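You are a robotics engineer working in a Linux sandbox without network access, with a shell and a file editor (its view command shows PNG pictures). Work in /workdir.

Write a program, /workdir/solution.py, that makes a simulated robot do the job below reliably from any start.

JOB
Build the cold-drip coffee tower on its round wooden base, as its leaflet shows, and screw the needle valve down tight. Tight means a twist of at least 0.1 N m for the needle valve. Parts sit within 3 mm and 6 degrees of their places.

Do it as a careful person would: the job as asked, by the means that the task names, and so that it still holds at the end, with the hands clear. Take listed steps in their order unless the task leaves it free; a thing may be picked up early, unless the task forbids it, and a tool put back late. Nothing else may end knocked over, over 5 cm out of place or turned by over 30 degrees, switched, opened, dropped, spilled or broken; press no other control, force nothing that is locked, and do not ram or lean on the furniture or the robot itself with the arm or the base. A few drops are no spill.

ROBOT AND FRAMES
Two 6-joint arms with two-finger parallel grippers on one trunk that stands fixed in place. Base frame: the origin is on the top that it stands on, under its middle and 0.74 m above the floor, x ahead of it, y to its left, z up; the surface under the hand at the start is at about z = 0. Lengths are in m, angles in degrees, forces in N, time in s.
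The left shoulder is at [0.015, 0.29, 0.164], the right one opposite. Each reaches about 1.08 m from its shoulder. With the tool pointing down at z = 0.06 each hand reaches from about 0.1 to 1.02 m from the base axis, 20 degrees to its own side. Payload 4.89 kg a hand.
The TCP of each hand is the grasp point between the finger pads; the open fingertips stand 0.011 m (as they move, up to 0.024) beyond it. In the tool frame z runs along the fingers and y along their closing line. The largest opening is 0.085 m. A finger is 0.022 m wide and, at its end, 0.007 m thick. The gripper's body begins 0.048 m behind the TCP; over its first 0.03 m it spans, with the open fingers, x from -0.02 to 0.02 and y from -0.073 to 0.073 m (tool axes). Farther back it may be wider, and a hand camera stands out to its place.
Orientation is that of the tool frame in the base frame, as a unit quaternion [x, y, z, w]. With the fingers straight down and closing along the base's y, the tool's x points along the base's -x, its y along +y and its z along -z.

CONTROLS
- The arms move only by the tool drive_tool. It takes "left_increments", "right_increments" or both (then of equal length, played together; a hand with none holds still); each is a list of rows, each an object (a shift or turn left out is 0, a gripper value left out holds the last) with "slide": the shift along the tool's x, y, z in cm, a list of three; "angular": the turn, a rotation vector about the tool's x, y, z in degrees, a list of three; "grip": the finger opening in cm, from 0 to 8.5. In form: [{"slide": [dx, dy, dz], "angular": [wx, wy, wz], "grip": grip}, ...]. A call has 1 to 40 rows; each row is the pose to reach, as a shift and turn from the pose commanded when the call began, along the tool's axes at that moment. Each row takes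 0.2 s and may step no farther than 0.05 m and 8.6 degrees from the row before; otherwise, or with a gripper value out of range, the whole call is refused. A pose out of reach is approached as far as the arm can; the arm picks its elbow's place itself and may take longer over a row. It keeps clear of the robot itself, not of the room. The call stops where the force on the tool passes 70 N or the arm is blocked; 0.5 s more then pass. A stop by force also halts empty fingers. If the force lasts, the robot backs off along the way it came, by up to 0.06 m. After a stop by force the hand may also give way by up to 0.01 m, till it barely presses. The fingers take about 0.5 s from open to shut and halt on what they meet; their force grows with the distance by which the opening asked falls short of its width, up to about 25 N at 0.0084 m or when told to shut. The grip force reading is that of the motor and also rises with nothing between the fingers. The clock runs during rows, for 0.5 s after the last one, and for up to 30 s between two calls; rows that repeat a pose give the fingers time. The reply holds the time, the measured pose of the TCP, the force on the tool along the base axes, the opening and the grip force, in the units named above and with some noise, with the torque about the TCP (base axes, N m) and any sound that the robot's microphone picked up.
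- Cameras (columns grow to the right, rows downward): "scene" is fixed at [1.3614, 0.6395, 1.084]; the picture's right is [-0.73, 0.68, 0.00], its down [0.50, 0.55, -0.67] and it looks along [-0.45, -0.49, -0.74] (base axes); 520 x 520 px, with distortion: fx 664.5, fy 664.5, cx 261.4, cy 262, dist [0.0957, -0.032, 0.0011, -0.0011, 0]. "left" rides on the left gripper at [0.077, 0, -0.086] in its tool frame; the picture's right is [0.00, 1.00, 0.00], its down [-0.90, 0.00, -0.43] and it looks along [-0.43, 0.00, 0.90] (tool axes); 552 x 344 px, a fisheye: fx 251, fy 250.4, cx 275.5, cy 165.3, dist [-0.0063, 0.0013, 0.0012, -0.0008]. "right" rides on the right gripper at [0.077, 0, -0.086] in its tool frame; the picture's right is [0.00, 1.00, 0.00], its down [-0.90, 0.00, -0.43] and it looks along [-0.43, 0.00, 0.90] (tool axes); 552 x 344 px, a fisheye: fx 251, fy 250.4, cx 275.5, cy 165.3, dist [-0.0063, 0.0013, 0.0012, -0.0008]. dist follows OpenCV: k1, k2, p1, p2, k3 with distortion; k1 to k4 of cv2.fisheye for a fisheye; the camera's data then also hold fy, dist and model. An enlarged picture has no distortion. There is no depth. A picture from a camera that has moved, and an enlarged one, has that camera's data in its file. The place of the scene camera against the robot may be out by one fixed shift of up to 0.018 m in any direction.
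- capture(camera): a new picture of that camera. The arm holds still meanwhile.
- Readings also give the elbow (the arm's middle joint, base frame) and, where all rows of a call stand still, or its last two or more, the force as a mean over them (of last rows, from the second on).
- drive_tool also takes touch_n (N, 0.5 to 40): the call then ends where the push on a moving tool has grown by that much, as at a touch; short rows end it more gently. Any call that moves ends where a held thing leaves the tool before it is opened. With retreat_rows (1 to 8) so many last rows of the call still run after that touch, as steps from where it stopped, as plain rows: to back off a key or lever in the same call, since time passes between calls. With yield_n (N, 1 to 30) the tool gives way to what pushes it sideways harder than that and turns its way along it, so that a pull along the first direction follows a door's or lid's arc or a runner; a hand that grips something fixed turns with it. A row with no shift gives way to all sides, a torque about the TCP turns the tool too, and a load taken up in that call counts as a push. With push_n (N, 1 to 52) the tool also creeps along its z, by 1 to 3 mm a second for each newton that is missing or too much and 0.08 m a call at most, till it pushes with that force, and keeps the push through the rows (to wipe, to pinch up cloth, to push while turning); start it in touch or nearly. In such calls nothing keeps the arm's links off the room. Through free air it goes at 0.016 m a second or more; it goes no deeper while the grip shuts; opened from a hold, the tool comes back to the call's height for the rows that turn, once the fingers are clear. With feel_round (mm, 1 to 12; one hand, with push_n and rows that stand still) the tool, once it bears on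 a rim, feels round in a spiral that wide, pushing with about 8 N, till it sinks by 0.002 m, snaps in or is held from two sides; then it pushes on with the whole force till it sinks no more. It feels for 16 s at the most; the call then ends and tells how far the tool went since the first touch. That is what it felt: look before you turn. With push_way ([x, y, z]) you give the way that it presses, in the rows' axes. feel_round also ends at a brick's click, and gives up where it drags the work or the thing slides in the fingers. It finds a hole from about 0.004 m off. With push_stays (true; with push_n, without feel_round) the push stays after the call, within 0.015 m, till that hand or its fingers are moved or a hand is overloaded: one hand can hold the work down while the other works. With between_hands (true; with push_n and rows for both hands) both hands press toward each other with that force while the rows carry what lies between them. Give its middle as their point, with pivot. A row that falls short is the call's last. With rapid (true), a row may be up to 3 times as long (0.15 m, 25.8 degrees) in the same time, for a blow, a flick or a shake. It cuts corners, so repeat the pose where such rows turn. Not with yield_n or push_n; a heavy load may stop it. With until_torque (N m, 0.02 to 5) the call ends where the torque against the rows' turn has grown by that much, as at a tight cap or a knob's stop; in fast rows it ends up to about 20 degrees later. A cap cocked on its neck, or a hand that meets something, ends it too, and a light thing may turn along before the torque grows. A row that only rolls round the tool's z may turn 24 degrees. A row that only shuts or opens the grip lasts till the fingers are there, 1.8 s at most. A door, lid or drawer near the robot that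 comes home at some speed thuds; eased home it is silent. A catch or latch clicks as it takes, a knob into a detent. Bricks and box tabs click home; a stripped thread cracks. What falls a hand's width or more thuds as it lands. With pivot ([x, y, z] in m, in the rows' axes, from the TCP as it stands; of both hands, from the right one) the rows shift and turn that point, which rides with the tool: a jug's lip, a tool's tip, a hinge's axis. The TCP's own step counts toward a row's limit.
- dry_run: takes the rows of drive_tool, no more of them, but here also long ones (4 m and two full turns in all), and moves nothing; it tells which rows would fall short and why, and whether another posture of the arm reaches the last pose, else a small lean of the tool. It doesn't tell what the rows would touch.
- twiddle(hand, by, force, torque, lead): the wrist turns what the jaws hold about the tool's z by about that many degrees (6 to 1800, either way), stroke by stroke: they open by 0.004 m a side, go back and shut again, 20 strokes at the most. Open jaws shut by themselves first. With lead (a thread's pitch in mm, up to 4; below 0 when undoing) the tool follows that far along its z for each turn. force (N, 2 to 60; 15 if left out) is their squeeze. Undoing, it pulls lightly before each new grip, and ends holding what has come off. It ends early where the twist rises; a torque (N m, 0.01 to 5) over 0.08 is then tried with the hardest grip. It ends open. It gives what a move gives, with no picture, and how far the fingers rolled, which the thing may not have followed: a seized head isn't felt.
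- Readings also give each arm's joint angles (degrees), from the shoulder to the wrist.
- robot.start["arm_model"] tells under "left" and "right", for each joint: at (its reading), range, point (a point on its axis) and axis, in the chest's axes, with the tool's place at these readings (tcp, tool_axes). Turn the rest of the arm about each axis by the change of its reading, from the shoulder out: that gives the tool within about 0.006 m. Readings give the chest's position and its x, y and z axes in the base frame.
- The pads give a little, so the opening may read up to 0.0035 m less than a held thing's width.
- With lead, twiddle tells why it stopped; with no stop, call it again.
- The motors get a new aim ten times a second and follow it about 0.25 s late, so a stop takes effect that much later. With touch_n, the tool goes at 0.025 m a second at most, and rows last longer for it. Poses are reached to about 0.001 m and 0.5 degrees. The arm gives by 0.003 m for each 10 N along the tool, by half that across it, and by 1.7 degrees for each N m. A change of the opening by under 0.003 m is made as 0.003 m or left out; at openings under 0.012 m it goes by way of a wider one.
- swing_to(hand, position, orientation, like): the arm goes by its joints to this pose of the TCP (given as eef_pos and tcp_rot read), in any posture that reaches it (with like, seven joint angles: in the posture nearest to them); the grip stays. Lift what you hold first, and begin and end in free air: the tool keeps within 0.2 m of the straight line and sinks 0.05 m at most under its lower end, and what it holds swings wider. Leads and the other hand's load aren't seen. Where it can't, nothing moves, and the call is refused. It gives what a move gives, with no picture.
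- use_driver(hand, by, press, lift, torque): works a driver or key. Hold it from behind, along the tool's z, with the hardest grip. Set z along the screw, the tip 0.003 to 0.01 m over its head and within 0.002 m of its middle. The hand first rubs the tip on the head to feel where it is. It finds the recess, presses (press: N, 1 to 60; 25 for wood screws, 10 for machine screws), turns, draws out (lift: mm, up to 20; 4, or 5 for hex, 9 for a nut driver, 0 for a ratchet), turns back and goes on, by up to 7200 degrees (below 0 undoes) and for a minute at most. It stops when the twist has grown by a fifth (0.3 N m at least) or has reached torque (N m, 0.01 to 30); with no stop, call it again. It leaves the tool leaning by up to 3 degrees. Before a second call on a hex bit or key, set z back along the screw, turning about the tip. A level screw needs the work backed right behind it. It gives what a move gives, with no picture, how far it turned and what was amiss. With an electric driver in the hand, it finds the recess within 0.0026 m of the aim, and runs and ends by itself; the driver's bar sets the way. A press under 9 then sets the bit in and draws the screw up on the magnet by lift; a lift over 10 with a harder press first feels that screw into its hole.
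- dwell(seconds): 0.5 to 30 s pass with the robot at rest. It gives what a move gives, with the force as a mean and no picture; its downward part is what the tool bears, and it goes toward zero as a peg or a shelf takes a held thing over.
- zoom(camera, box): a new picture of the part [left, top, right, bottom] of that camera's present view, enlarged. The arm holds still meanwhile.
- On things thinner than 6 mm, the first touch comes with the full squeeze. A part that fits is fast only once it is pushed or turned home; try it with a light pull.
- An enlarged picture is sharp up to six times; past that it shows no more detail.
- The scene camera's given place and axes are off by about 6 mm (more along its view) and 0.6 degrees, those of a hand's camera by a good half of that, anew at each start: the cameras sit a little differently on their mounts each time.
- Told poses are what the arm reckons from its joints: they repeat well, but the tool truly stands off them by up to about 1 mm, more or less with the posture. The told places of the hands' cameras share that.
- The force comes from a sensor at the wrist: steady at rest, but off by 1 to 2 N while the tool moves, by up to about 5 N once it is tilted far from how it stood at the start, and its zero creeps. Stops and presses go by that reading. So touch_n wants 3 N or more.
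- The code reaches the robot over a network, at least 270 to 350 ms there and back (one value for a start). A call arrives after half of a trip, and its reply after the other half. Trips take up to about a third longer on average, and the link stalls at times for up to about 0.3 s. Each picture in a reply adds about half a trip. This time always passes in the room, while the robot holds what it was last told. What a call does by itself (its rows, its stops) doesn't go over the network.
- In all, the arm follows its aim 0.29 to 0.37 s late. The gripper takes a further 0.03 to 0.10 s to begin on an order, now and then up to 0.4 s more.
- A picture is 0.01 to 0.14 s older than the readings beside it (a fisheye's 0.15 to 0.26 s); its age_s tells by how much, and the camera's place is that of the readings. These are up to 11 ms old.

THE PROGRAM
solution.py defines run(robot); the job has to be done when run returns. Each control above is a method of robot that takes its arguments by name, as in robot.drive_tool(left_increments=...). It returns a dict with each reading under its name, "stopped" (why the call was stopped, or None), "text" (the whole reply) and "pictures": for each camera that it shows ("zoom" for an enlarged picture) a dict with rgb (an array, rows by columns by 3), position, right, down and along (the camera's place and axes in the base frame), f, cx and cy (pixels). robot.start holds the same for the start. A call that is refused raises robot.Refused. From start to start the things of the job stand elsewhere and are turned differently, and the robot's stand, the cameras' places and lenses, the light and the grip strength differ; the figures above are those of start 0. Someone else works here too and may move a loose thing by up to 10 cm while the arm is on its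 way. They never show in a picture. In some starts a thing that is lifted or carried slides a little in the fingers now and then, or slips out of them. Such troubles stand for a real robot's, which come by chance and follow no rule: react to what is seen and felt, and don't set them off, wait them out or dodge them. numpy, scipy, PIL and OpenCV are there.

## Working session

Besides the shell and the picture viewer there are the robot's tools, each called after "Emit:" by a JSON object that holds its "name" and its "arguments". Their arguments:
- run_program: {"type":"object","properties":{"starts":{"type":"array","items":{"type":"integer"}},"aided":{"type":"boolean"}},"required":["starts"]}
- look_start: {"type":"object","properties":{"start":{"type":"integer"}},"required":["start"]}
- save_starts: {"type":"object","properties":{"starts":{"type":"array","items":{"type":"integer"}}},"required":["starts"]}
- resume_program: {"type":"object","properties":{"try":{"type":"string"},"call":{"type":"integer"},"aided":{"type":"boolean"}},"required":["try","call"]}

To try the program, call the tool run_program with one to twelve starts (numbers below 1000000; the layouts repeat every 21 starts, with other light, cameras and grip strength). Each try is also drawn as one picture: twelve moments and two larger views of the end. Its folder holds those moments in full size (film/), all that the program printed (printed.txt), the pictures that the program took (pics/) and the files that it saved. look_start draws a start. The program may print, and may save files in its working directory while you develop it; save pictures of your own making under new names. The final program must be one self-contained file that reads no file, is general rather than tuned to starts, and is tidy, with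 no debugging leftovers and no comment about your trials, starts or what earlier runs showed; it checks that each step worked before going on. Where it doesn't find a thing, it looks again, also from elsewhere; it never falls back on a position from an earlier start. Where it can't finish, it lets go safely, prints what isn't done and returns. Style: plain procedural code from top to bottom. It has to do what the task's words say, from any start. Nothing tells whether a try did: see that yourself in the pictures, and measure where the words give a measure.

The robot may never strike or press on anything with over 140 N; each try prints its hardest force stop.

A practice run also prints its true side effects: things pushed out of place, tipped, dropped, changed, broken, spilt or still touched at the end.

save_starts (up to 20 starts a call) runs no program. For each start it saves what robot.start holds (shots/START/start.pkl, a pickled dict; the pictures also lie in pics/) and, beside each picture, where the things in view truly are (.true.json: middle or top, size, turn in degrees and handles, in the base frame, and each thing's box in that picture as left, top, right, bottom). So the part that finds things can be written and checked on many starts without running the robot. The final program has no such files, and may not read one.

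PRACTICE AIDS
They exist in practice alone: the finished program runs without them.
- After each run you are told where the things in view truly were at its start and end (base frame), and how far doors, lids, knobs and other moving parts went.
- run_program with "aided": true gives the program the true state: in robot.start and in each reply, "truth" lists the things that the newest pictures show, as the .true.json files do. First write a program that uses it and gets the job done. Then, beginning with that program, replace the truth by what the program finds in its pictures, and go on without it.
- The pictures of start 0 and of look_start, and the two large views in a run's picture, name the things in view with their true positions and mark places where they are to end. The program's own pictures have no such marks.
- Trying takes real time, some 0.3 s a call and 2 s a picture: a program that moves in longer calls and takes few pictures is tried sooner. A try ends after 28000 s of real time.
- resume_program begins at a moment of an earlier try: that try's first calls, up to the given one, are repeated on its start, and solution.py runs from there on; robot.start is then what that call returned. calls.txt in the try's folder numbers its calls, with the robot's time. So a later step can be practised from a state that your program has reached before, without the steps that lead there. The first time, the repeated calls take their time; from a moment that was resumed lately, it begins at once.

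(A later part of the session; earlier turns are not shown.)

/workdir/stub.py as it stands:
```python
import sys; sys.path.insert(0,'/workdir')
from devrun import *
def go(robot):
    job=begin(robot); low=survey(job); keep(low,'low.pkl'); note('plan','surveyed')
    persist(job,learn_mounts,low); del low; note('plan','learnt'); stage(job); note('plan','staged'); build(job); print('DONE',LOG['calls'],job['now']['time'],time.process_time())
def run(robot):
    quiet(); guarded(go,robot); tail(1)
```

View /workdir/runs/043_start40/film.png

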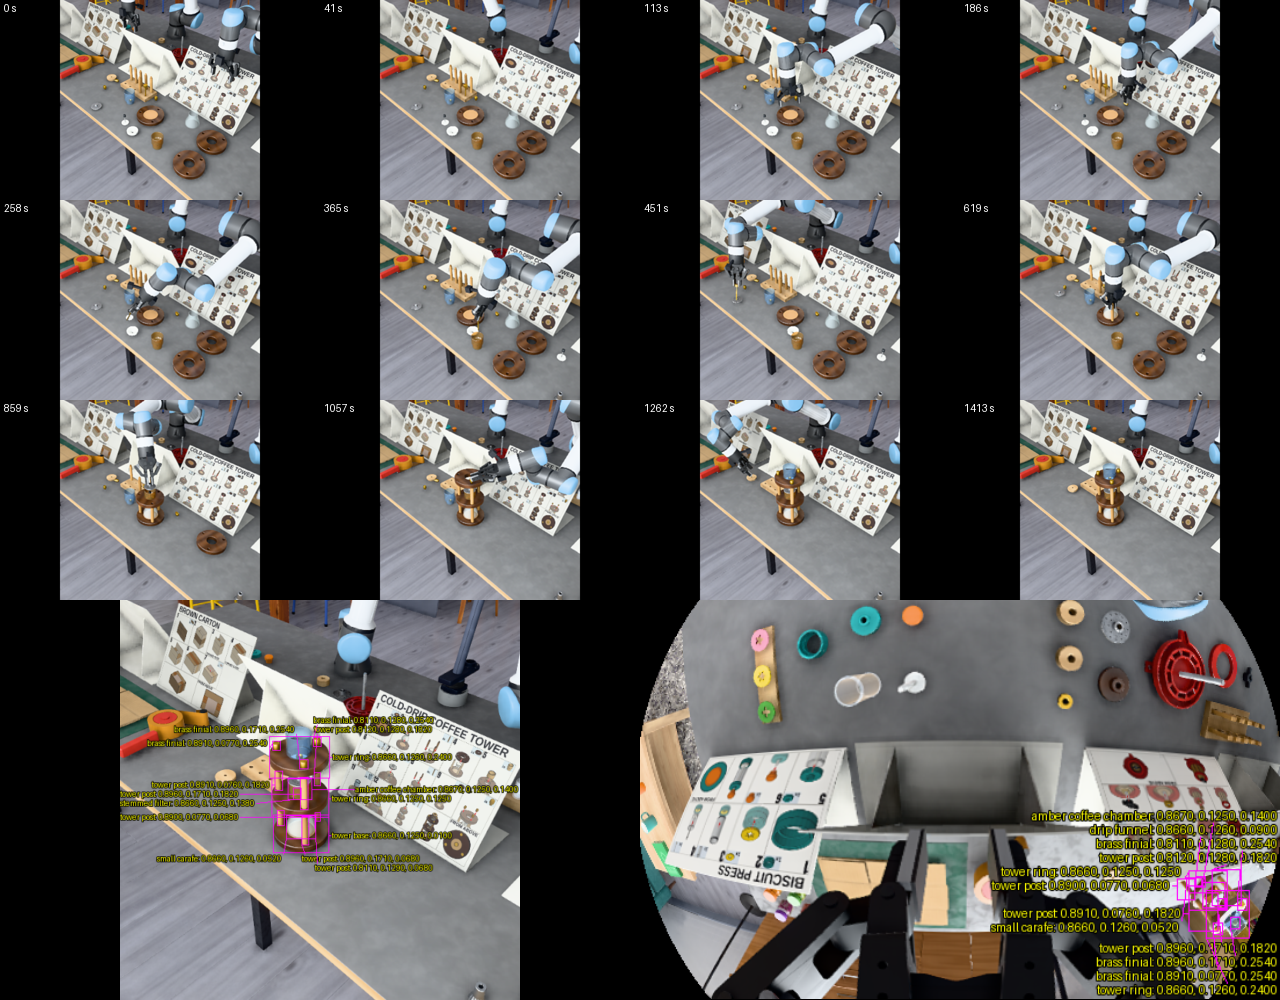

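```bash
cd /workdir && cp solution.py tmp/solution_043.py; ls runs/043_start39 runs/043_start39/film; ls runs/043_start39/pics | wc -l; ls runs/043_start39/pics | tail -4; tail -3 runs/043_start39/calls.txt | cut -c1-200; df -h /workdir | tail -1; cat src/f_sight.py | head -150
```

```text
runs/043_start39:
calls.txt
film
film.png
pics
printed.txt
solution.py

runs/043_start39/film:
00_0s.png
01_39s.png
02_111s.png
03_181s.png
04_256s.png
05_361s.png
06_556s.png
07_760s.png
08_985s.png
09_1155s.png
10_1352s.png
11_1549s.png
486
856_zoom.json
856_zoom.png
858_zoom.json
858_zoom.png
800 1541.7 s drive_tool
801 1542.1 s zoom
802 1548.9 s drive_tool
/dev/vda        252G   12G   70G  15% /

# ---------------------------------------------------------------- seeing

CAMERA_AXES = np.array([[0.0, 1.0, 0.0], [-0.902, 0.0, -0.4317], [-0.4317, 0.0, 0.902]]).T
SLOPE_UNITS = 64


def develop(shot, hand=None, pose=None, opening=None):
    """A picture with its camera and its colour gradients."""
    smooth = cv2.GaussianBlur(shot["rgb"].astype(np.float32), (0, 0), 1.0)
    picture = {"rgb": np.uint8(smooth + 0.5), "hand": hand, "tool": pose, "opening": opening, "f": shot["f"], "centre": np.array([shot["cx"], shot["cy"]]),
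               "told": (np.array(shot["position"]), np.array([shot["right"], shot["down"], shot["along"]]).T),
               "slopes": [np.int16(cv2.Sobel(smooth, -1, *way) * SLOPE_UNITS / 8) for way in ((1, 0), (0, 1))]}
    picture["eye"], picture["axes"] = picture["told"]
    return picture


def remount(picture, mount):
    """Correct a picture's camera by a shift and a turn in the camera's own axes."""
    eye, axes = picture["told"]
    picture["eye"], picture["axes"] = eye + axes @ mount[:3], axes @ Rotation.from_rotvec(mount[3:]).as_matrix()


def pixels(picture, points):
    seen = (points - picture["eye"]) @ picture["axes"]
    return picture["f"] * seen[..., :2] / np.maximum(seen[..., 2:], 0.01) + picture["centre"]


def in_frame(picture, uv, margin=3):
    (height, width), u, v = picture["rgb"].shape[:2], uv[..., 0], uv[..., 1]
    return (u > margin) & (v > margin) & (u < width - margin - 1) & (v < height - margin - 1)


def on_level(picture, uv, height):
    """Where the rays through these pixels meet a level plane."""
    rays = np.concatenate([(uv - picture["centre"]) / picture["f"], np.ones_like(uv[..., :1])], -1) @ picture["axes"].T
    return picture["eye"] + rays * (height - picture["eye"][2]) / np.minimum(rays[..., 2:], -0.1)


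def sample(image, uv):
    """An image's values at a table of pixel places."""
    return np.float32(cv2.remap(image, uv.astype(np.float32), None, cv2.INTER_LINEAR, borderMode=cv2.BORDER_REPLICATE))


def leaflet_outline(spacing):
    """Points and directions along the border of a leaflet's face."""
    corners = np.array([[0, -1, 1], [0, 1, 1], [1, 1, 0], [1, -1, 0]]) * [LEAFLET_LEAN, RADIUS["leaflet"], LEAFLET_HEIGHT]
    count = int(0.3 / spacing)
    sides = np.repeat(np.roll(corners, -1, 0) - corners, count, 0)
    points = np.repeat(corners, count, 0) + sides * np.tile(np.linspace(0.03, 0.97, count), 4)[:, None]
    return points, sides / np.linalg.norm(sides, axis=1)[:, None]


def outline(thing, eye, spacing):
    """Points and directions along a thing's edges as seen from the eye, all in the thing's own frame."""
    kind = thing["kind"]
    if kind == "leaflet":
        return leaflet_outline(spacing)
    profile, points, ways = np.array(PROFILES[kind]) * MM, [], []
    rises, off_axis, bearing = np.roll(profile, -1, 0) - profile, max(np.hypot(*eye[:2]), 1e-6), np.arctan2(eye[1], eye[0])

    def circle(r):
        return np.linspace(0, 2 * np.pi, int(np.clip(2 * np.pi * np.sqrt(r * 0.012) / spacing, 6, 200)), endpoint=False)

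    def add_arc(x, y, r, z, a):
        points.append(np.c_[x + r * np.cos(a), y + r * np.sin(a), z + 0 * a])
        ways.append(np.c_[-np.sin(a), np.cos(a), 0 * a])

    for x, y, _ in HOLES if thing.get("holes") else []:
        add_arc(x, y, HOLE_RADIUS, HEIGHT[kind] - 0.0007, circle(HOLE_RADIUS))
    for k, ((r, z), before, after) in enumerate(zip(profile, np.roll(rises, 1, 0), rises)):
        if r == 0:
            continue
        a = circle(r)
        facing = [rise[1] * (off_axis * np.cos(a - bearing) - r) > rise[0] * (eye[2] - z) for rise in (before, after)]
        if k in CREASES[kind]:
            add_arc(0, 0, r, z, a)
        elif before[0] * after[1] > before[1] * after[0]:
            add_arc(0, 0, r, z, a[facing[0] != facing[1]])
        cosine = (r + after[0] / after[1] * (eye[2] - z)) / off_axis if after[1] > 0.002 else 1
        if abs(cosine) < 1:
            count = int(np.hypot(*after) * off_axis / np.linalg.norm(eye) / spacing + 0.5)
            radii, heights = ((r, z) + after * (np.arange(count)[:, None] + 0.5) / max(count, 1)).T
            for a in bearing + np.arccos(cosine) * np.array([-1, 1]):
                points.append(np.c_[radii * np.cos(a), radii * np.sin(a), heights])
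                ways.append(np.tile([after[0] * np.cos(a), after[0] * np.sin(a), after[1]] / np.hypot(*after), (count, 1)))
    points, ways = np.vstack(points), np.vstack(ways)
    toward = (eye - points) / np.linalg.norm(eye - points, axis=1)[:, None]
    rays = points[:, None] + toward[:, None] * np.geomspace(0.0015, 0.11, 28)[:, None]
    shown = thing_gap({"kind": kind, "foot": np.zeros(3), "axes": np.eye(3)}, rays).min(1) > -0.0006
    return points[shown], ways[shown]


def hidden(picture, points, others):
    """Which points lie behind the camera's own hand or behind other things."""
    toward = picture["eye"] - points
    toward /= np.linalg.norm(toward, axis=1)[:, None]
    behind = np.zeros(len(points), bool)
    if picture["hand"]:
        balls = gripper_balls(picture["opening"])
        balls = balls[(balls[:, 2] > -0.085) & (balls[:, 3] > 0)]
        middles = (balls[:, :3] @ picture["tool"][1].T + picture["tool"][0])[None] - points[:, None]
        along = np.maximum(np.einsum("nki,ni->nk", middles, toward), 0)
        behind = (np.linalg.norm(middles - along[..., None] * toward[:, None], axis=-1) < balls[:, 3] + 0.001).any(1)
    for other in [*others, *picture.get("screens", ())]:
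        height, radius = (other["block"][2], np.hypot(*other["block"][:2]) / 2) if "block" in other else (HEIGHT[other["kind"]], RADIUS[other["kind"]])
        middle, size = other["foot"] + other["axes"][:, 2] * height / 2, np.hypot(radius, height / 2)
        along = ((middle - points) * toward).sum(1)
        near = (np.linalg.norm(middle - points - along[:, None] * toward, axis=1) < size) & (along > -size) & ~behind
        if near.any():
            steps = np.maximum(along[near, None] + np.linspace(-size, size, 48), 0.002)
            behind[near] = thing_gap(other, points[near, None] + steps[..., None] * toward[near, None]).min(1) < 0.0002
    return behind


def seen_edges(picture, thing, others=(), count=6.0):
    """The points of a part's edges that show in a picture (in the part's frame), their pixels and their normals."""
    spacing = count * np.linalg.norm(picture["eye"] - thing["foot"]) / picture["f"]
    own, ways = outline(thing, (picture["eye"] - thing["foot"]) @ thing["axes"], max(min(spacing, RADIUS[thing["kind"]] / 6), 0.0008))
    points = own @ thing["axes"].T + thing["foot"]
    uv = pixels(picture, points)
    along = pixels(picture, points + 0.0005 * ways @ thing["axes"].T) - uv
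    shown = in_frame(picture, uv) & ~hidden(picture, points, others)
    normals = along[:, ::-1] * [1, -1] / np.maximum(np.linalg.norm(along, axis=1), 1e-9)[:, None]
    return own[shown], uv[shown], normals[shown], shown.mean()


def edge_strengths(picture, uv, normals, reach):
    """How clearly an edge crosses each normal at each pixel along it, and by what fraction of a pixel it lies off."""
    places = uv[:, None] + normals[:, None] * np.arange(-reach - 1, reach + 2)[:, None]
    sideways = 1.5 * normals[:, None, ::-1] * [1, -1]
    du, dv = (sum(sample(slope, places + k * sideways) for k in (-1, 0, 1)) / (3 * SLOPE_UNITS) for slope in picture["slopes"])
    nu, nv = normals[:, 0, None, None], normals[:, 1, None, None]
    across, along = np.linalg.norm(du * nu + dv * nv, axis=-1), np.linalg.norm(du * nv - dv * nu, axis=-1)
    before, here, after = across[:, :-2], across[:, 1:-1], across[:, 2:]
    clear = np.maximum(here - 1.5 * along[:, 1:-1], 0) * (here > before) * (here >= after)
    return clear**2 / (clear**2 + 3.0**2) * (0.7 + 0.3 * clear / (clear + 15)), 0.5 * (after - before) / np.maximum(2 * here - before - after, 1e-6)


def middle_of(thing):
    return thing["foot"] + thing["axes"][:, 2] * HEIGHT[thing["kind"]] / 2


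def shifted(thing, change):
    """A part moved by a shift and by a turn about its middle."""
    half = np.array([0, 0, HEIGHT[thing["kind"]] / 2])
    axes = Rotation.from_rotvec(change[3:]).as_matrix() @ thing["axes"]
    return {**thing, "foot": thing["foot"] + thing["axes"] @ half + change[:3] - axes @ half, "axes": axes}
```

```bash
cd /workdir && cp stub.py solution.py && sed -n 150,240p src/f_sight.py && sed -n 1,135p src/h_find.py
```

```text
def fit(picture, thing, freedom, others=()):
    """The pose in which a part's edges agree best with a picture. The rows of freedom are its likely changes of pose.
    The result also tells the share of the edges that agree and the share that is in view."""
    random, state, width = np.random.default_rng(0), np.zeros(len(freedom)), 1.0
    near = max(1.2, 0.0004 * picture["f"] / np.linalg.norm(picture["eye"] - middle_of(thing)))
    for search in (True, True, False, False):
        guess = shifted(thing, state @ freedom)
        own, uv, normals, in_view = seen_edges(picture, guess, others)
        if len(uv) < 12:
            return {**thing, "agree": 0.0, "in_view": 0.0, "matches": None}
        moved = [shifted(thing, (state + 0.01 * unit) @ freedom) for unit in np.eye(len(freedom))]
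        slopes = np.array([((pixels(picture, own @ m["axes"].T + m["foot"]) - uv) * normals).sum(1) / 0.01 for m in moved])
        sway = np.sqrt((slopes**2).sum(0).mean())
        reach = int(np.clip(4 * sway * width, 5, 90)) if search else int(3.5 * near)
        strengths, fractions = edge_strengths(picture, uv, normals, reach)
        rows, steps = np.arange(len(uv)), np.arange(-reach, reach + 1)
        if search:
            change, spread = np.zeros(len(state)), np.eye(len(state)) * (1.3 * width)**2
            for blur in np.geomspace(max(0.2 * sway * width, near), near, 5):
                bell = -0.5 * (np.arange(-int(1.5 * blur), int(1.5 * blur) + 1)[None] / blur)**2
                table = np.pad(ndimage.grey_dilation(strengths, structure=bell, mode="constant").clip(0), ((0, 0), (1, 1)))
                tries = np.vstack([change, random.multivariate_normal(change, spread, 1500)])
                columns = np.clip((tries @ slopes + reach + 1.5).astype(int), 0, 2 * reach + 2)
                merit = table[rows, columns].mean(1) - 0.004 * ((state + tries)**2).sum(1)
                best = tries[np.argsort(-merit)[:40]]
                change, spread = best[0], 1.5 * (best - best[0]).T @ (best - best[0]) / 40
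            state, width = state + change, max(0.25, np.sqrt(np.trace(spread)))
        else:
            nearest = (strengths * np.exp(-0.5 * (steps / near / 1.25)**2)).argmax(1)
            offsets, trust = steps[nearest] + fractions[rows, nearest].clip(-0.5, 0.5), strengths[rows, nearest]
            change = np.zeros(len(state))
            for _ in range(4):
                weights = trust * np.exp(-0.5 * ((offsets - change @ slopes) / near)**2)
                change = np.linalg.solve(slopes * weights @ slopes.T + 6 * np.eye(len(state)), slopes * weights @ offsets - 6 * state)
            state = state + change
    matches = (own, uv + normals * offsets[:, None], normals, weights)
    return {**shifted(thing, state @ freedom), "agree": weights.mean(), "in_view": in_view, "matches": matches}


def loose(flat=0.0, up=0.0, tilt=0.0, spin=0.0):
    """Freedom to shift (mm) and to turn (degrees) in the base frame."""
    amounts = np.array([flat * MM, flat * MM, up * MM, *np.radians([tilt, tilt, spin])])
    return np.diag(amounts)[amounts > 0]


def edge_maps(picture, blur):
    """For eight directions: how near each pixel lies to a clear edge with that normal, in hundredths."""
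    du, dv = np.float32(picture["slopes"]) / SLOPE_UNITS
    a, b = (du * du - dv * dv).sum(-1), 2 * (du * dv).sum(-1)
    size, angle = np.hypot(a, b), np.arctan2(b, a) / 2
    grid, step = np.stack(np.meshgrid(*map(np.arange, size.shape[::-1])), -1), np.stack([np.cos(angle), np.sin(angle)], -1)
    clear = size / (size + 3.0**2) * (size >= sample(size, grid + step)) * (size >= sample(size, grid - step))
    maps = []
    for k in range(8):
        fitting = (clear * np.maximum(np.cos(2 * angle - k * np.pi / 4), 0)**2).astype(np.float32)
        spread = [share * cv2.dilate(fitting, cv2.getStructuringElement(cv2.MORPH_ELLIPSE, (2 * round(far * blur) + 1,) * 2))
                  for far, share in ((0.5, 1.0), (1.0, 0.65), (1.5, 0.3))]
        spread = np.max(spread, 0)
        maps.append(np.pad(spread - 0.7 * cv2.blur(spread, (int(12 * blur),) * 2), 1, constant_values=0.1))
    return np.int8(np.round(100 * np.array(maps)))


def scan(picture, model, places, step):
    """How well a part's edges would agree with a picture at each of many places of its foot."""
    if "maps" not in picture:
        picture["maps"] = edge_maps(picture, step * picture["f"] / np.linalg.norm(picture["eye"] - places.mean(0)))
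    scores, limits = np.zeros(len(places)), np.array(picture["maps"].shape[:0:-1]) - 1
    _, tiles = np.unique((places[:, :2] // max(0.07, RADIUS[model["kind"]])) @ [1, 100], return_inverse=True)
    for tile in range(tiles.max(initial=-1) + 1):
        members = np.flatnonzero(tiles == tile)
        middle = places[members].mean(0)
        points, ways = outline(model, (picture["eye"] - middle) @ model["axes"], RADIUS[model["kind"]]**0.5 / 40)
        keep = np.linspace(0, len(points) - 1, min(len(points), 48)).astype(int)
        points, ways = points[keep] @ model["axes"].T, ways[keep] @ model["axes"].T
        along = pixels(picture, middle + points + 0.0005 * ways) - pixels(picture, middle + points)
        bins = np.round(np.arctan2(along[:, 1], along[:, 0]) / np.pi * 8 + 4).astype(int) % 8
        feet, points = (np.float32(v @ picture["axes"]).T for v in (places[members] - picture["eye"], points))
        scale = np.float32(picture["f"]) / (feet[2, :, None] + points[2])
        u, v = (((feet[k, :, None] + points[k]) * scale + float(picture["centre"][k] + 1.5)).clip(0, int(limits[k])).astype(np.int32) for k in (0, 1))
        scores[members] = picture["maps"][bins, v, u].mean(1) / 100
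    return scores


def peaks(places, scores, apart, count):
    """The best places, no two of them close together."""
    found, scores = [], scores.copy()
    while len(found) < count and scores.max(initial=0) > 0.15:
        found.append(scores.argmax())
        scores[np.linalg.norm(places - places[found[-1]], axis=1) < apart] = 0
    return found

# ---------------------------------------------------------------- finding things

WORK_AREA = np.array([[0.6, -0.62], [1.12, 0.78]])
STEP = 0.0025


def colour_at(picture, points):
    """The logarithms of brightness, red over green and green over blue, at a table of points."""
    uv = pixels(picture, points)
    red, green, blue = np.moveaxis(np.concatenate([sample(picture["rgb"], uv[k:k + 30000]) for k in range(0, len(uv), 30000)]) + 8, -1, 0)
    return np.log(np.stack([(red + green + blue) / 3, red / green, green / blue], -1))


def grid_over(area, step, height=0.0):
    x, y = np.meshgrid(np.arange(area[0][0], area[1][0], step), np.arange(area[0][1], area[1][1], step), indexing="ij")
    return np.stack([x, y, np.full(x.shape, height)], -1)


def table_colour(picture):
    """The colour of the table in a picture."""
    if "table" not in picture:
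        ground = on_level(picture, grid_over([[0, 0], picture["rgb"].shape[1::-1]], 12)[..., :2], 0.0).reshape(-1, 3)
        inside = (ground[:, 0] > 0.67) & (ground[:, 0] < 1.02)
        colours = colour_at(picture, ground[inside if inside.sum() > 100 else slice(None), None])[:, 0]
        greyness = abs(colours[:, 1:]).sum(1) + (colours[:, 0] < 4.2)
        picture["table"] = np.median(colours[greyness < max(0.25, np.percentile(greyness, 20))], 0)
    return picture["table"]


def has_colour(picture, model, places):
    """At which places of its foot a part's colour would be where the picture shows it."""
    (r, z), limits = COLOURS[model["kind"]]
    around = np.arange(7) * 2 * np.pi / 7
    spots = np.c_[r * np.cos(around), r * np.sin(around), z + 0 * around] * MM @ model["axes"].T
    colours = colour_at(picture, places[:, None] + spots) - table_colour(picture)
    return ((colours > np.array(limits)[:, 0]) & (colours < np.array(limits)[:, 1])).all(-1).sum(1) >= 4


def score_map(pictures, model, grid, step, slack=0):
    """For each place of a grid, how well the pictures that show it agree with the model standing there."""
    total, views = np.zeros(grid.shape[:2]), np.zeros(grid.shape[:2])
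    for picture in pictures:
        places = grid[1::3, 1::3]
        rise = HEIGHT[model["kind"]] * model["axes"][:, 2]
        shown = in_frame(picture, pixels(picture, places + 0.2 * rise), 12) & in_frame(picture, pixels(picture, places + 0.9 * rise), 12)
        likely, scores = shown.copy(), np.zeros(total.shape)
        if shown.any() and model["kind"] in COLOURS:
            likely[shown] = has_colour(picture, model, places[shown])
        shown, likely = (cv2.resize(np.uint8(m), total.shape[::-1], interpolation=cv2.INTER_NEAREST) > 0
                         for m in (shown, shown & ndimage.binary_dilation(likely)))
        if likely.any():
            scores[likely] = scan(picture, model, grid[likely], step).clip(0)
            total += (ndimage.maximum_filter(scores, 1 + 2 * slack) if slack else scores)**2
        views += shown
    return np.sqrt(total / (views + 0.3))


def hole_turn(picture, thing):
    """A ring or the base, turned so that its holes lie on the dark spots."""
    turns = np.arange(0, 120, 1.5)
    angles = np.radians(turns[:, None, None] + np.array([0, 120, 240])[:, None] + [0, 0, 0, -2.5, 2.5])
    out = np.array([0.051, 0.054, 0.057, 0.054, 0.054])
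    points = np.stack([out * np.cos(angles), out * np.sin(angles), 0.02 + 0 * angles], -1).reshape(len(turns), -1, 3) + thing["foot"]
    brightness = colour_at(picture, points)[..., 0]
    brightness = np.where(in_frame(picture, pixels(picture, points)), brightness, np.median(brightness))
    return {**thing, "axes": turned(turns[brightness.mean(1).argmin()]), "holes": True}


def fit_all(pictures, thing, freedom, others=(), shown=0.55):
    """A thing's fits in the pictures that show enough of it, best first."""
    found = []
    for picture in pictures:
        if in_frame(picture, pixels(picture, thing["foot"] + thing["axes"][:, 2] * HEIGHT[thing["kind"]] / 2), 15):
            found.append({**fit(picture, thing, freedom, others), "picture": picture})
    return sorted((f for f in found if f["in_view"] > shown), key=lambda f: -f["agree"] * f["in_view"])


def overlap(a, b):
    """How far two things reach into each other, seen from above."""
    return RADIUS[a["kind"]] + RADIUS[b["kind"]] - np.linalg.norm(middle_of(a)[:2] - middle_of(b)[:2])


def lying_axes(kind, heading):
    """The axes of a part that lies with its top toward the heading."""
    return Rotation.from_euler("ZY", [heading, 90 - LYING[kind][1]], degrees=True).as_matrix()


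def rests(kind, fallen):
    """The ways in which a part can rest on the table, each as the height of its foot and its axes."""
    ways = [(0.0, np.eye(3))]
    if fallen and kind == "finial":
        ways.append((HEIGHT[kind], np.diag([1.0, -1.0, -1.0])))
    if fallen and kind in LYING:
        ways += [(LYING[kind][0], lying_axes(kind, a)) for a in np.arange(90, 270 if kind == "post" else 450, 0.3 / HEIGHT[kind])]
    return ways


def lies(thing):
    """Whether a part lies on its side."""
    return abs(thing["axes"][2, 2]) < 0.7


def is_fallen(thing):
    """Whether a part lies on its side or stands on its head."""
    return thing["axes"][2, 2] < 0.7


def least_for(thing):
    """The least share of a part's edges that must agree with a picture from afar; the flanks of one that lies merge with its shadow."""
    return LEAST[thing["kind"]] * (0.78 if lies(thing) else 1)


def find_parts(pictures, wanted, area, known=(), slack=0, fallen=False, strictness=1.0):
    """Parts on the table, at most so many of each kind as are wanted."""
    grid, guesses, found = grid_over(area, STEP), [], []
    places = grid.reshape(-1, 3)
    for kind, count in wanted.items():
        models = [{"kind": kind, "foot": [0, 0, height] - axes[:, 2] * [1, 1, 0] * HEIGHT[kind] / 2, "axes": axes} for height, axes in rests(kind, fallen)]
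        scores = np.array([score_map(pictures, model, grid + model["foot"], STEP, slack).ravel() for model in models])
        for k in peaks(places, scores.max(0), max(RADIUS[kind], 0.016), count + 3):
            for way in {scores[:, k].argmax(), *np.flatnonzero([not lies(model) for model in models])}:
                guess = {**models[way], "foot": places[k] + models[way]["foot"]}
                fits = fit_all(pictures, guess, loose(1.5 + 1.5 * slack, 0.5 * slack, 0, 5 * lies(guess)), known)[:3]
                if fits and fits[0]["agree"] > strictness * least_for(guess):
                    guesses.append((np.mean([f["agree"] for f in fits]) + scores[way, k] - 2 * least_for(guess), fits[0]))
    for _, guess in sorted(guesses, key=lambda g: -g[0]):
        if sum(t["kind"] == guess["kind"] for t in found) < wanted[guess["kind"]] and all(overlap(guess, t) < 0.005 + 0.003 * slack for t in [*found, *known]):
            thing = {key: guess[key] for key in ("kind", "foot", "axes")}
            found.append(hole_turn(guess["picture"], thing) if thing["kind"] in ("base", "ring") else thing)
    return found


def find_rack(pictures, area):
    """The rack, and the posts and the needle that stand in it."""
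```

Emit:
{"name": "run_program", "arguments": {"starts": [39,40,22,36], "aided": true}}

```text
start 39: the program ran to its end; ended at 1448 s after 703 calls; force stops 0; side effects: none; picture: runs/044_start39/film.png
truly, at the start (base frame, m): tower base middle [0.87, 0.14, 0.01], turned 90.0 degrees; tower post middle [0.785, -0.041, 0.07], turned 87.0 degrees; tower post middle [0.733, -0.164, 0.07], turned 87.0 degrees; tower post middle [0.735, -0.122, 0.07], turned 87.0 degrees; tower post middle [0.737, -0.08, 0.07], turned 87.0 degrees; tower post middle [0.739, -0.038, 0.07], turned 87.0 degrees; tower post middle [0.741, 0.004, 0.07], turned 87.0 degrees; brass finial middle [0.839, -0.027, 0.013], turned 10.0 degrees; brass finial middle [0.859, -0.157, 0.013], turned -133.0 degrees; brass finial middle [0.771, 0.075, 0.013], turned -118.0 degrees; tower ring middle [1.005, 0.467, 0.01], turned -72.0 degrees; tower ring middle [0.804, 0.534, 0.01], turned 6.0 degrees; small carafe middle [0.771, 0.314, 0.036], turned 132.0 degrees; drip funnel middle [1.048, 0.125, 0.009], turned 3.0 degrees; amber coffee chamber middle [0.951, 0.286, 0.033], turned -37.0 degrees; stemmed filter middle [0.911, -0.043, 0.027], turned 86.0 degrees
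truly, at the end (base frame, m): tower base middle [0.87, 0.14, 0.01], turned 90.0 degrees; tower post middle [0.899, 0.093, 0.182], turned 157.0 degrees; tower post middle [0.815, 0.139, 0.182], turned 87.0 degrees; tower post middle [0.897, 0.188, 0.068], turned 97.0 degrees; tower post middle [0.898, 0.093, 0.067], turned 148.0 degrees; tower post middle [0.815, 0.139, 0.068], turned 87.0 degrees; tower post middle [0.897, 0.188, 0.182], turned 178.0 degrees; brass finial middle [0.899, 0.092, 0.254], turned -176.0 degrees; brass finial middle [0.816, 0.139, 0.254], turned -178.0 degrees; brass finial middle [0.897, 0.188, 0.254], turned -45.0 degrees; tower ring middle [0.87, 0.14, 0.24], turned -29.0 degrees; tower ring middle [0.87, 0.14, 0.125], turned -29.0 degrees; small carafe middle [0.87, 0.14, 0.052], turned 132.0 degrees; drip funnel middle [0.87, 0.14, 0.09], turned 18.0 degrees; amber coffee chamber middle [0.87, 0.14, 0.14], turned -37.0 degrees; stemmed filter middle [0.87, 0.14, 0.138], turned 86.0 degrees
DONE 702 1447.7 106.316135553

start 40: the program ran to its end; ended at 1747 s after 769 calls; force stops 0; side effects: none; picture: runs/044_start40/film.png
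truly, at the start (base frame, m): tower base middle [0.866, 0.125, 0.01], turned 87.0 degrees; tower post middle [0.783, -0.043, 0.07], turned 90.0 degrees; tower post middle [0.737, -0.169, 0.07], turned 90.0 degrees; tower post middle [0.737, -0.127, 0.07], turned 90.0 degrees; tower post middle [0.737, -0.085, 0.07], turned 90.0 degrees; tower post middle [0.737, -0.043, 0.07], turned 90.0 degrees; tower post middle [0.737, -0.001, 0.07], turned 90.0 degrees; brass finial middle [0.751, 0.049, 0.013], turned -160.0 degrees; brass finial middle [0.792, -0.244, 0.009], turned -155.0 degrees; brass finial middle [0.886, -0.232, 0.013], turned -120.0 degrees; tower ring middle [0.961, 0.457, 0.01], turned -178.0 degrees; tower ring middle [0.793, 0.45, 0.01], turned 171.0 degrees; small carafe middle [0.756, 0.309, 0.036], turned 93.0 degrees; drip funnel middle [1.002, 0.143, 0.009], turned 86.0 degrees; amber coffee chamber middle [0.979, 0.288, 0.033], turned 151.0 degrees; stemmed filter middle [0.984, 0.066, 0.027], turned 35.0 degrees
truly, at the end (base frame, m): tower base middle [0.865, 0.126, 0.01], turned 86.0 degrees; tower post middle [0.81, 0.13, 0.182], turned 86.0 degrees; tower post middle [0.889, 0.078, 0.182], turned 146.0 degrees; tower post middle [0.895, 0.172, 0.068], turned 96.0 degrees; tower post middle [0.889, 0.077, 0.068], turned 148.0 degrees; tower post middle [0.81, 0.13, 0.068], turned 86.0 degrees; tower post middle [0.895, 0.172, 0.182], turned 165.0 degrees; brass finial middle [0.895, 0.172, 0.254], turned -102.0 degrees; brass finial middle [0.81, 0.131, 0.254], turned -148.0 degrees; brass finial middle [0.889, 0.077, 0.254], turned -127.0 degrees; tower ring middle [0.865, 0.126, 0.125], turned -154.0 degrees; tower ring middle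 [0.864, 0.127, 0.24], turned 86.0 degrees; small carafe middle [0.865, 0.125, 0.052], turned 114.0 degrees; drip funnel middle [0.865, 0.126, 0.09], turned 85.0 degrees; amber coffee chamber middle [0.866, 0.126, 0.14], turned -144.0 degrees; stemmed filter middle [0.865, 0.126, 0.138], turned -179.0 degrees
DONE 766 1747.0 168.762541034

start 22: the program ran to its end; ended at 1072 s after 466 calls; force stops 0; side effects: none; picture: runs/044_start22/film.png
truly, at the start (base frame, m): tower base middle [0.864, 0.204, 0.01], turned 102.0 degrees; tower post middle [0.791, 0.031, 0.07], turned 92.0 degrees; tower post middle [0.75, -0.096, 0.07], turned 92.0 degrees; tower post middle [0.749, -0.054, 0.07], turned 92.0 degrees; tower post middle [0.747, -0.012, 0.07], turned 92.0 degrees; tower post middle [0.745, 0.03, 0.07], turned 92.0 degrees; tower post middle [0.744, 0.072, 0.07], turned 92.0 degrees; brass finial middle [0.894, -0.127, 0.013], turned -111.0 degrees; brass finial middle [0.836, -0.028, 0.009], turned -88.0 degrees; brass finial middle [0.934, 0.064, 0.013], turned -129.0 degrees; tower ring middle [0.979, 0.467, 0.01], turned 16.0 degrees; tower ring middle [0.782, 0.545, 0.01], turned 97.0 degrees; small carafe middle [0.722, 0.373, 0.036], turned 101.0 degrees; drip funnel middle [0.934, 0.34, 0.009], turned 1.0 degrees; amber coffee chamber middle [0.83, 0.375, 0.033], turned 93.0 degrees; stemmed filter middle [0.861, 0.069, 0.027], turned -110.0 degrees
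truly, at the end (base frame, m): tower base middle [0.864, 0.204, 0.01], turned 102.0 degrees; tower post middle [0.81, 0.193, 0.183], turned 93.0 degrees; tower post middle [0.9, 0.163, 0.068], turned 134.0 degrees; tower post middle [0.881, 0.256, 0.068], turned 93.0 degrees; tower post middle [0.81, 0.193, 0.068], turned 93.0 degrees; tower post middle [0.9, 0.164, 0.182], turned 174.0 degrees; tower post middle [0.881, 0.256, 0.183], turned 143.0 degrees; brass finial middle [0.928, 0.07, 0.009], turned 131.0 degrees; brass finial middle [0.9, 0.163, 0.254], turned 19.0 degrees; brass finial middle [0.747, 0.732, 0.009], turned 24.0 degrees; tower ring middle [0.864, 0.205, 0.24], turned -18.0 degrees; tower ring middle [0.864, 0.204, 0.125], turned 102.0 degrees; small carafe middle [0.864, 0.205, 0.052], turned 103.0 degrees; drip funnel middle [0.864, 0.204, 0.09], turned 2.0 degrees; amber coffee chamber middle [0.864, 0.205, 0.14], turned 144.0 degrees; stemmed filter middle [0.864, 0.204, 0.138], turned -95.0 degrees
devjob.Trouble: the finial is out of reach

start 36: the program ran to its end; ended at 1559 s after 703 calls; force stops 0; side effects: none; picture: runs/044_start36/film.png
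truly, at the start (base frame, m): tower base middle [0.794, 0.226, 0.01], turned -100.0 degrees; tower post middle [0.783, 0.057, 0.07], turned 90.0 degrees; tower post middle [0.737, -0.069, 0.07], turned 90.0 degrees; tower post middle [0.737, -0.027, 0.07], turned 90.0 degrees; tower post middle [0.737, 0.015, 0.07], turned 90.0 degrees; tower post middle [0.737, 0.057, 0.07], turned 90.0 degrees; tower post middle [0.737, 0.099, 0.07], turned 90.0 degrees; brass finial middle [0.825, -0.024, 0.013], turned -68.0 degrees; brass finial middle [0.739, -0.163, 0.013], turned -170.0 degrees; brass finial middle [0.953, 0.086, 0.013], turned -20.0 degrees; tower ring middle [0.96, 0.5, 0.01], turned -168.0 degrees; tower ring middle [0.784, 0.538, 0.01], turned 89.0 degrees; small carafe middle [0.792, 0.4, 0.036], turned 111.0 degrees; drip funnel middle [0.901, 0.359, 0.009], turned 102.0 degrees; amber coffee chamber middle [1.019, 0.257, 0.033], turned 166.0 degrees; stemmed filter middle [1.018, 0.124, 0.027], turned 166.0 degrees
truly, at the end (base frame, m): tower base middle [0.794, 0.226, 0.01], turned -100.0 degrees; tower post middle [0.758, 0.185, 0.182], turned 89.0 degrees; tower post middle [0.848, 0.217, 0.068], turned 90.0 degrees; tower post middle [0.775, 0.278, 0.067], turned 99.0 degrees; tower post middle [0.759, 0.185, 0.067], turned 89.0 degrees; tower post middle [0.847, 0.217, 0.182], turned 89.0 degrees; tower post middle [0.775, 0.279, 0.182], turned 89.0 degrees; brass finial middle [0.758, 0.185, 0.254], turned -133.0 degrees; brass finial middle [0.775, 0.279, 0.254], turned 100.0 degrees; brass finial middle [0.848, 0.217, 0.254], turned 102.0 degrees; tower ring middle [0.794, 0.226, 0.125], turned 140.0 degrees; tower ring middle [0.794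, 0.227, 0.24], turned 140.0 degrees; small carafe middle [0.793, 0.227, 0.052], turned 110.0 degrees; drip funnel middle [0.793, 0.227, 0.09], turned 110.0 degrees; amber coffee chamber middle [0.794, 0.227, 0.14], turned 157.0 degrees; stemmed filter middle [0.794, 0.226, 0.138], turned 174.0 degrees
DONE 703 1558.9 113.128124391
```

```bash
cd /workdir; cat > lp.sh <<'EOF'
#!/bin/bash
# events only
grep -v '@call' runs/$1/log.txt | grep -v '  short \[.* -\?[012]\.[0-9]\] 0$\|  short \[.* [34]\.[0-9]\] 0.004$\|drive . touch_n\|^      [0-9]* drive .  z\|^  [0-9][0-9][0-9] \|until_torque\|^  stroke\|^The .* is found' | grep -v 'plan take .* merit=0.[3-9].*style=[01]' | sed 's/ number=[0-9]*//; s/ opening=[0-9.]*//; s/^plan //; s/\.0\b//g; s/^ *//; s/TRUTH //; s/ now at//; s/Trying again, because/!!/' | cut -c1-${2:-100} | tr '\n' ';'
EOF
for s in 22 40 ; do echo "== $s"; bash lp.sh 044_start$s 70; echo; done
```

```text
== 22
survey [] 5;surveyed;learnt;relocate finial 0.4756 [733.3 258.3 9] [0.5 0.9 0];take finial merit=0.223 hand=left turn=171 lean=-95 style=3;@65 finial [744 271 9];relocate finial 0.799 [770 680 0] [0 0 1];@80 finial [770 680 13];pull sieve right [0.5] [230] [-36] [-15 26];search sieve 3 [976.4 -2.5 0] [0 0 1] 0.6348;pull sieve right [0.5] [230] [-36] [-21.2 21.2];pull sieve right [0.8] [240] [-36] [-15 26];search sieve 3 [949 11.8 0] [0 0 1] 0.6888;pull sieve right [0.7] [220] [-24] [-7.8 29];pull sieve right [0.8] [230] [-24] [-7.8 29];pull sieve right [0.7] [230] [-24] [7.8 29];!! the needle has slipped out of the fingers.;@160 filter [866 74 27];search needle 2 [855.1 59.8 3] [-0.7 -0.7 0.1] 0.5368;relocate sieve 0.9333 [900 650 0] [0 0 1];staged;@192 carafe [864 205 52];@207 funnel [864 204 90];short [-0.1 -0.4 5.9] 0;@231 post [900 164 68];@247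 post [881 256 68];@262 post [810 193 68];@283 ring [864 204 125];@298 chamber [864 205 140];!! the filter has moved.;short [0.3 -0.6 7] 0.007;@315 filter [864 204 138];@345 post [900 164 183];@360 post [881 256 183];@375 post [811 193 183];@396 ring [864 205 240];!! the finial has slipped out of the fingers.;@404 finial [747 732 9];search finial 2 [742 743.2 9] [0.4 -0.9 0] 0.4278;take finial merit=0.461 hand=left turn=0.349 lean=-60 style=2;@420 finial [900 163 254];relocate finial 0.9165 [770.2 -11.3 22.5] [0 0 1];@435 finial [769 -13 35];!! the finial has slipped out of the fingers.;@445 finial [928 70 9];search finial 2 [937.3 78.3 9] [-0.7 -0.7 0] 0.5442;relocate lid 0.3597 [730 -320 0] [0 0 1];take lid merit=0.273 hand=right turn=70 lean=25 style=0;!! the finial is out of reach.;!! the finial is out of reach.;!! the finial is out of reach.;!! the finial is out of reach.;!! the finial is out of reach.;!! the finial is out of reach.;Traceback (most recent call last):;File "/workdir/src/n_build.py", line 29, in persist;return action(job, *arguments);File "/workdir/src/n_build.py", line 55, in build_step;raise Trouble(f"the {seat['kind']} is out of reach");devjob.Trouble: the finial is out of reach;
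== 40
survey [] 4;surveyed;learnt;relocate finial 0.7794 [770 590 0] [0 0 1];@54 finial [766 138 11];@55 finial [766 144 9];search finial 3 [768.6 157.7 9] [-0.1 -1 0] 0.4886;!! the finial has moved.;relocate finial 0.4593 [753.3 198.3 9] [0.5 0.9 0];take finial merit=0.567 hand=left turn=-180 lean=-100 style=2;@71 finial [760 209 9];pull filter left [0.9] [140] [-24] [-29 -7.8];@85 filter [953 60 27];pull filter left [0.9] [140] [-12] [-8.7 -5];@94 filter [945 55 27];relocate filter 0.6429 [770 590 0] [0 0 1];@119 filter [769 589 27];pull funnel left [0.9] [140] [-12] [-56.6 56.6];@133 funnel [948 195 9];pull funnel left [1] [110] [0] [-15 26];@142 funnel [934 219 9];pull funnel left [1] [100] [0] [-2.5 4.3];pull sieve right [0.5] [230] [-36] [-26 -15];pull sieve right [0.9] [210] [-24] [-30 0];pull sieve right [0.9] [160] [-24] [-29 -7.8];pull sieve right [0.9] [140] [-24] [-29 -7.8];pull sieve right [0.9] [140] [-12] [-29 7.8];pull sieve right [0.9] [130] [-12] [-29 7.8];pull sieve right [0.9] [120] [-12] [-19.3 -5.2];pull sieve right [1] [0] [0] [-3.5 -3.5];staged;@259 carafe [866 125 52];@274 funnel [866 125 90];@289 post [896 171 68];@304 post [890 77 68];@319 post [811 129 68];@340 ring [866 125 125];!! the chamber has slipped out of the fingers.;@349 chamber [911 227 28];search chamber 2 [933.2 252.1 27.5] [-0.6 -0.8 0] 0.573;relocate chamber 0.5021 [813.5 261.4 27.5] [0.5 0.9 0];take chamber merit=0.491 hand=left turn=-171 lean=-110 style=3;@366 chamber [825 288 27];search chamber 3 [806.7 258.3 27.5] [0.5 0.8 0] 0.492;take chamber merit=0.502 hand=left turn=180 lean=-60 style=2;@388 chamber [866 125 140];short [0.2 -0.3 14.1] 0.014;@403 filter [866 125 138];@435 post [896 171 183];@450 post [891 77 183];@465 post [811 128 183];@487 ring [866 126 240];take finial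 merit=0.574 hand=left turn=-0.0529 lean=-70 style=2;@503 finial [896 171 254];relocate finial 0.8186 [770 -400 0] [0 0 1];!! the finial has slipped out of the fingers.;@513 finial [959 -336 9];search finial 2 [971.5 -341.1 9] [-0.9 0.4 0] 0.5542;relocate finial 0.5377 [813.3 -401.7 9] [0.5 0.9 0];take finial merit=0.224 hand=right turn=369 lean=75 style=3;@528 finial [822 -391 9];take finial merit=0.539 hand=right turn=171 lean=-65 style=2;!! the finial has slipped out of the fingers.;@537 finial [877 -266 9];search finial 2 [869 -275.1 9] [0.6 0.8 0] 0.5656;relocate finial 0.4377 [813.3 -401.7 9] [0.5 0.9 0];take finial merit=0.362 hand=right turn=180 lean=-90 style=3;take finial merit=0.438 hand=right turn=-9.1 lean=-60 style=2;@567 finial [891 76 254];relocate finial 0.4756 [813.3 -401.7 9] [0.5 0.9 0];take finial merit=0.2 hand=right turn=189 lean=-95 style=3;take finial merit=0.476 hand=right turn=-9.18 lean=-60 style=2;@597 finial [811 129 254];take lid merit=0.0871 hand=right turn=320 lean=-35 style=1;screw worth=5.83 holder=right hand=left [110 105 100 95 90 85 80 75 70;DONE 766 1747 168.762541034;
```

```bash
cd /workdir && for s in 39 36 ; do echo "== $s"; bash lp.sh 044_start$s 70; echo; done
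```

```text
== 39
survey [] 4;surveyed;learnt;relocate finial 0.8969 [770 410 0] [0 0 1];@65 finial [771 411 13];relocate finial 0.4983 [850 390 0] [0 0 1];take finial merit=0.166 hand=left turn=320 lean=5 style=1;@79 finial [850 390 13];!! the needle has slipped out of the fingers.;search needle 2 [791.2 7.1 0] [0 0 1] 0.617;pull lid left [0.6] [140] [-24] [-69.3 40];search lid 3 [977.8 -7.8 0] [0 0 1] 0.5364;pull lid left [0.9] [130] [-24] [-69.3 40];search lid 3 [946.5 8.8 0] [0 0 1] 0.5153;pull lid left [0.9] [130] [-12] [-62.8 16.8];pull lid left [0.9] [90] [-12] [-5 0];relocate lid 0.616 [790 230 0] [0 0 1];take needle merit=0.288 hand=left turn=0 lean=-15 style=0;pull funnel left [0.3] [150] [-24] [-69.3 -40];@175 funnel [993 87 9];pull funnel left [0.9] [130] [-24] [-69.3 -40];pull funnel left [0.9] [130] [-24] [-69.3 -40];@186 funnel [934 49 9];pull funnel left [0.9] [110] [-12] [-52 -30];pull funnel left [0.9] [120] [-12] [-52 -30];@197 funnel [902 30 9];pull funnel left [0.9] [100] [-12] [-24.1 -6.5];@206 funnel [883 25 9];pull funnel left [0.9] [90] [-12] [-5 0];pull funnel left [0.9] [90] [-12] [-5 0];pull funnel left [0.9] [90] [-12] [-5 0];staged;@259 carafe [870 140 52];@274 funnel [870 140 90];@290 post [897 187 68];@305 post [897 93 68];short [-0.4 -0.2 5.9] 0;@330 post [815 140 68];@353 ring [870 140 125];@368 chamber [870 140 140];short [-0.5 -0.1 20.9] 0.021;@383 filter [870 140 138];relocate sieve 0.8708 [780 -370 0] [0 0 1];@429 post [897 188 183];@444 post [898 93 183];@459 post [815 139 183];@481 ring [870 140 240];@496 finial [897 187 254];@511 finial [898 93 254];@527 finial [816 139 254];screw worth=5.33 holder=right hand=left [120 115 110 105 100 95 90 85 ;DONE 702 1447.7 106.316135553;
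== 36
survey [] 5;surveyed;learnt;pull finial left [1] [110] [0] [-0 -20];@65 finial [822 -44 13];pull finial left [1] [130] [0] [-0 -20];@74 finial [824 -65 13];pull finial left [0.9] [310] [12] [-0 -20];@83 finial [825 -85 13];pull finial left [0.7] [320] [12] [-0 -20];@92 finial [826 -105 13];!! the needle has not stayed in its place.;relocate finial 0.7237 [820 670 0] [0 0 1];take finial merit=0.241 hand=left turn=140 lean=-25 style=0;@117 finial [822 670 13];take needle merit=0.242 hand=left turn=260 lean=25 style=0;pull vessel left [0.3] [330] [12] [-56.6 56.6];pull vessel left [0.7] [0] [0] [-2.5 4.3];relocate vessel 0.9542 [920 650 0] [0 0 1];short [0.1 0.3 -3.4] 0;pull filter left [0.7] [150] [-36] [-30 0];@179 filter [990 124 27];pull filter left [0.8] [130] [-36] [-20 0];@188 filter [970 123 27];!! the needle has not stayed in its place.;staged;@214 carafe [794 226 52];@229 funnel [794 226 90];!! the funnel has not stayed in its place.;@261 post [848 217 68];short [-0.1 -0.3 7] 0;@285 post [775 277 68];@301 post [759 184 68];@322 ring [794 226 125];@337 chamber [795 226 140];short [0.2 -0.3 21] 0.021;@352 filter [794 226 138];@382 post [848 216 183];@397 post [775 277 183];@412 post [759 184 183];@433 ring [794 226 240];@448 finial [848 217 254];@464 finial [776 277 254];@479 finial [759 184 254];relocate lid 0.4696 [760.3 -54.9 22.5] [0 0 1];search lid 3 [847.6 -11.1 0] [0 0 1] 0.6025;!! the lid has moved.;pull lid right [0.9] [130] [-24] [-0 -80];pull lid right [0.9] [0] [-12] [-0 -20];relocate lid 0.4696 [760.3 -54.9 22.5] [0 0 1];screw worth=7.93 holder=right hand=left [325 320 315 310 305 300 295 2;DONE 703 1558.9 113.128124391;
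```

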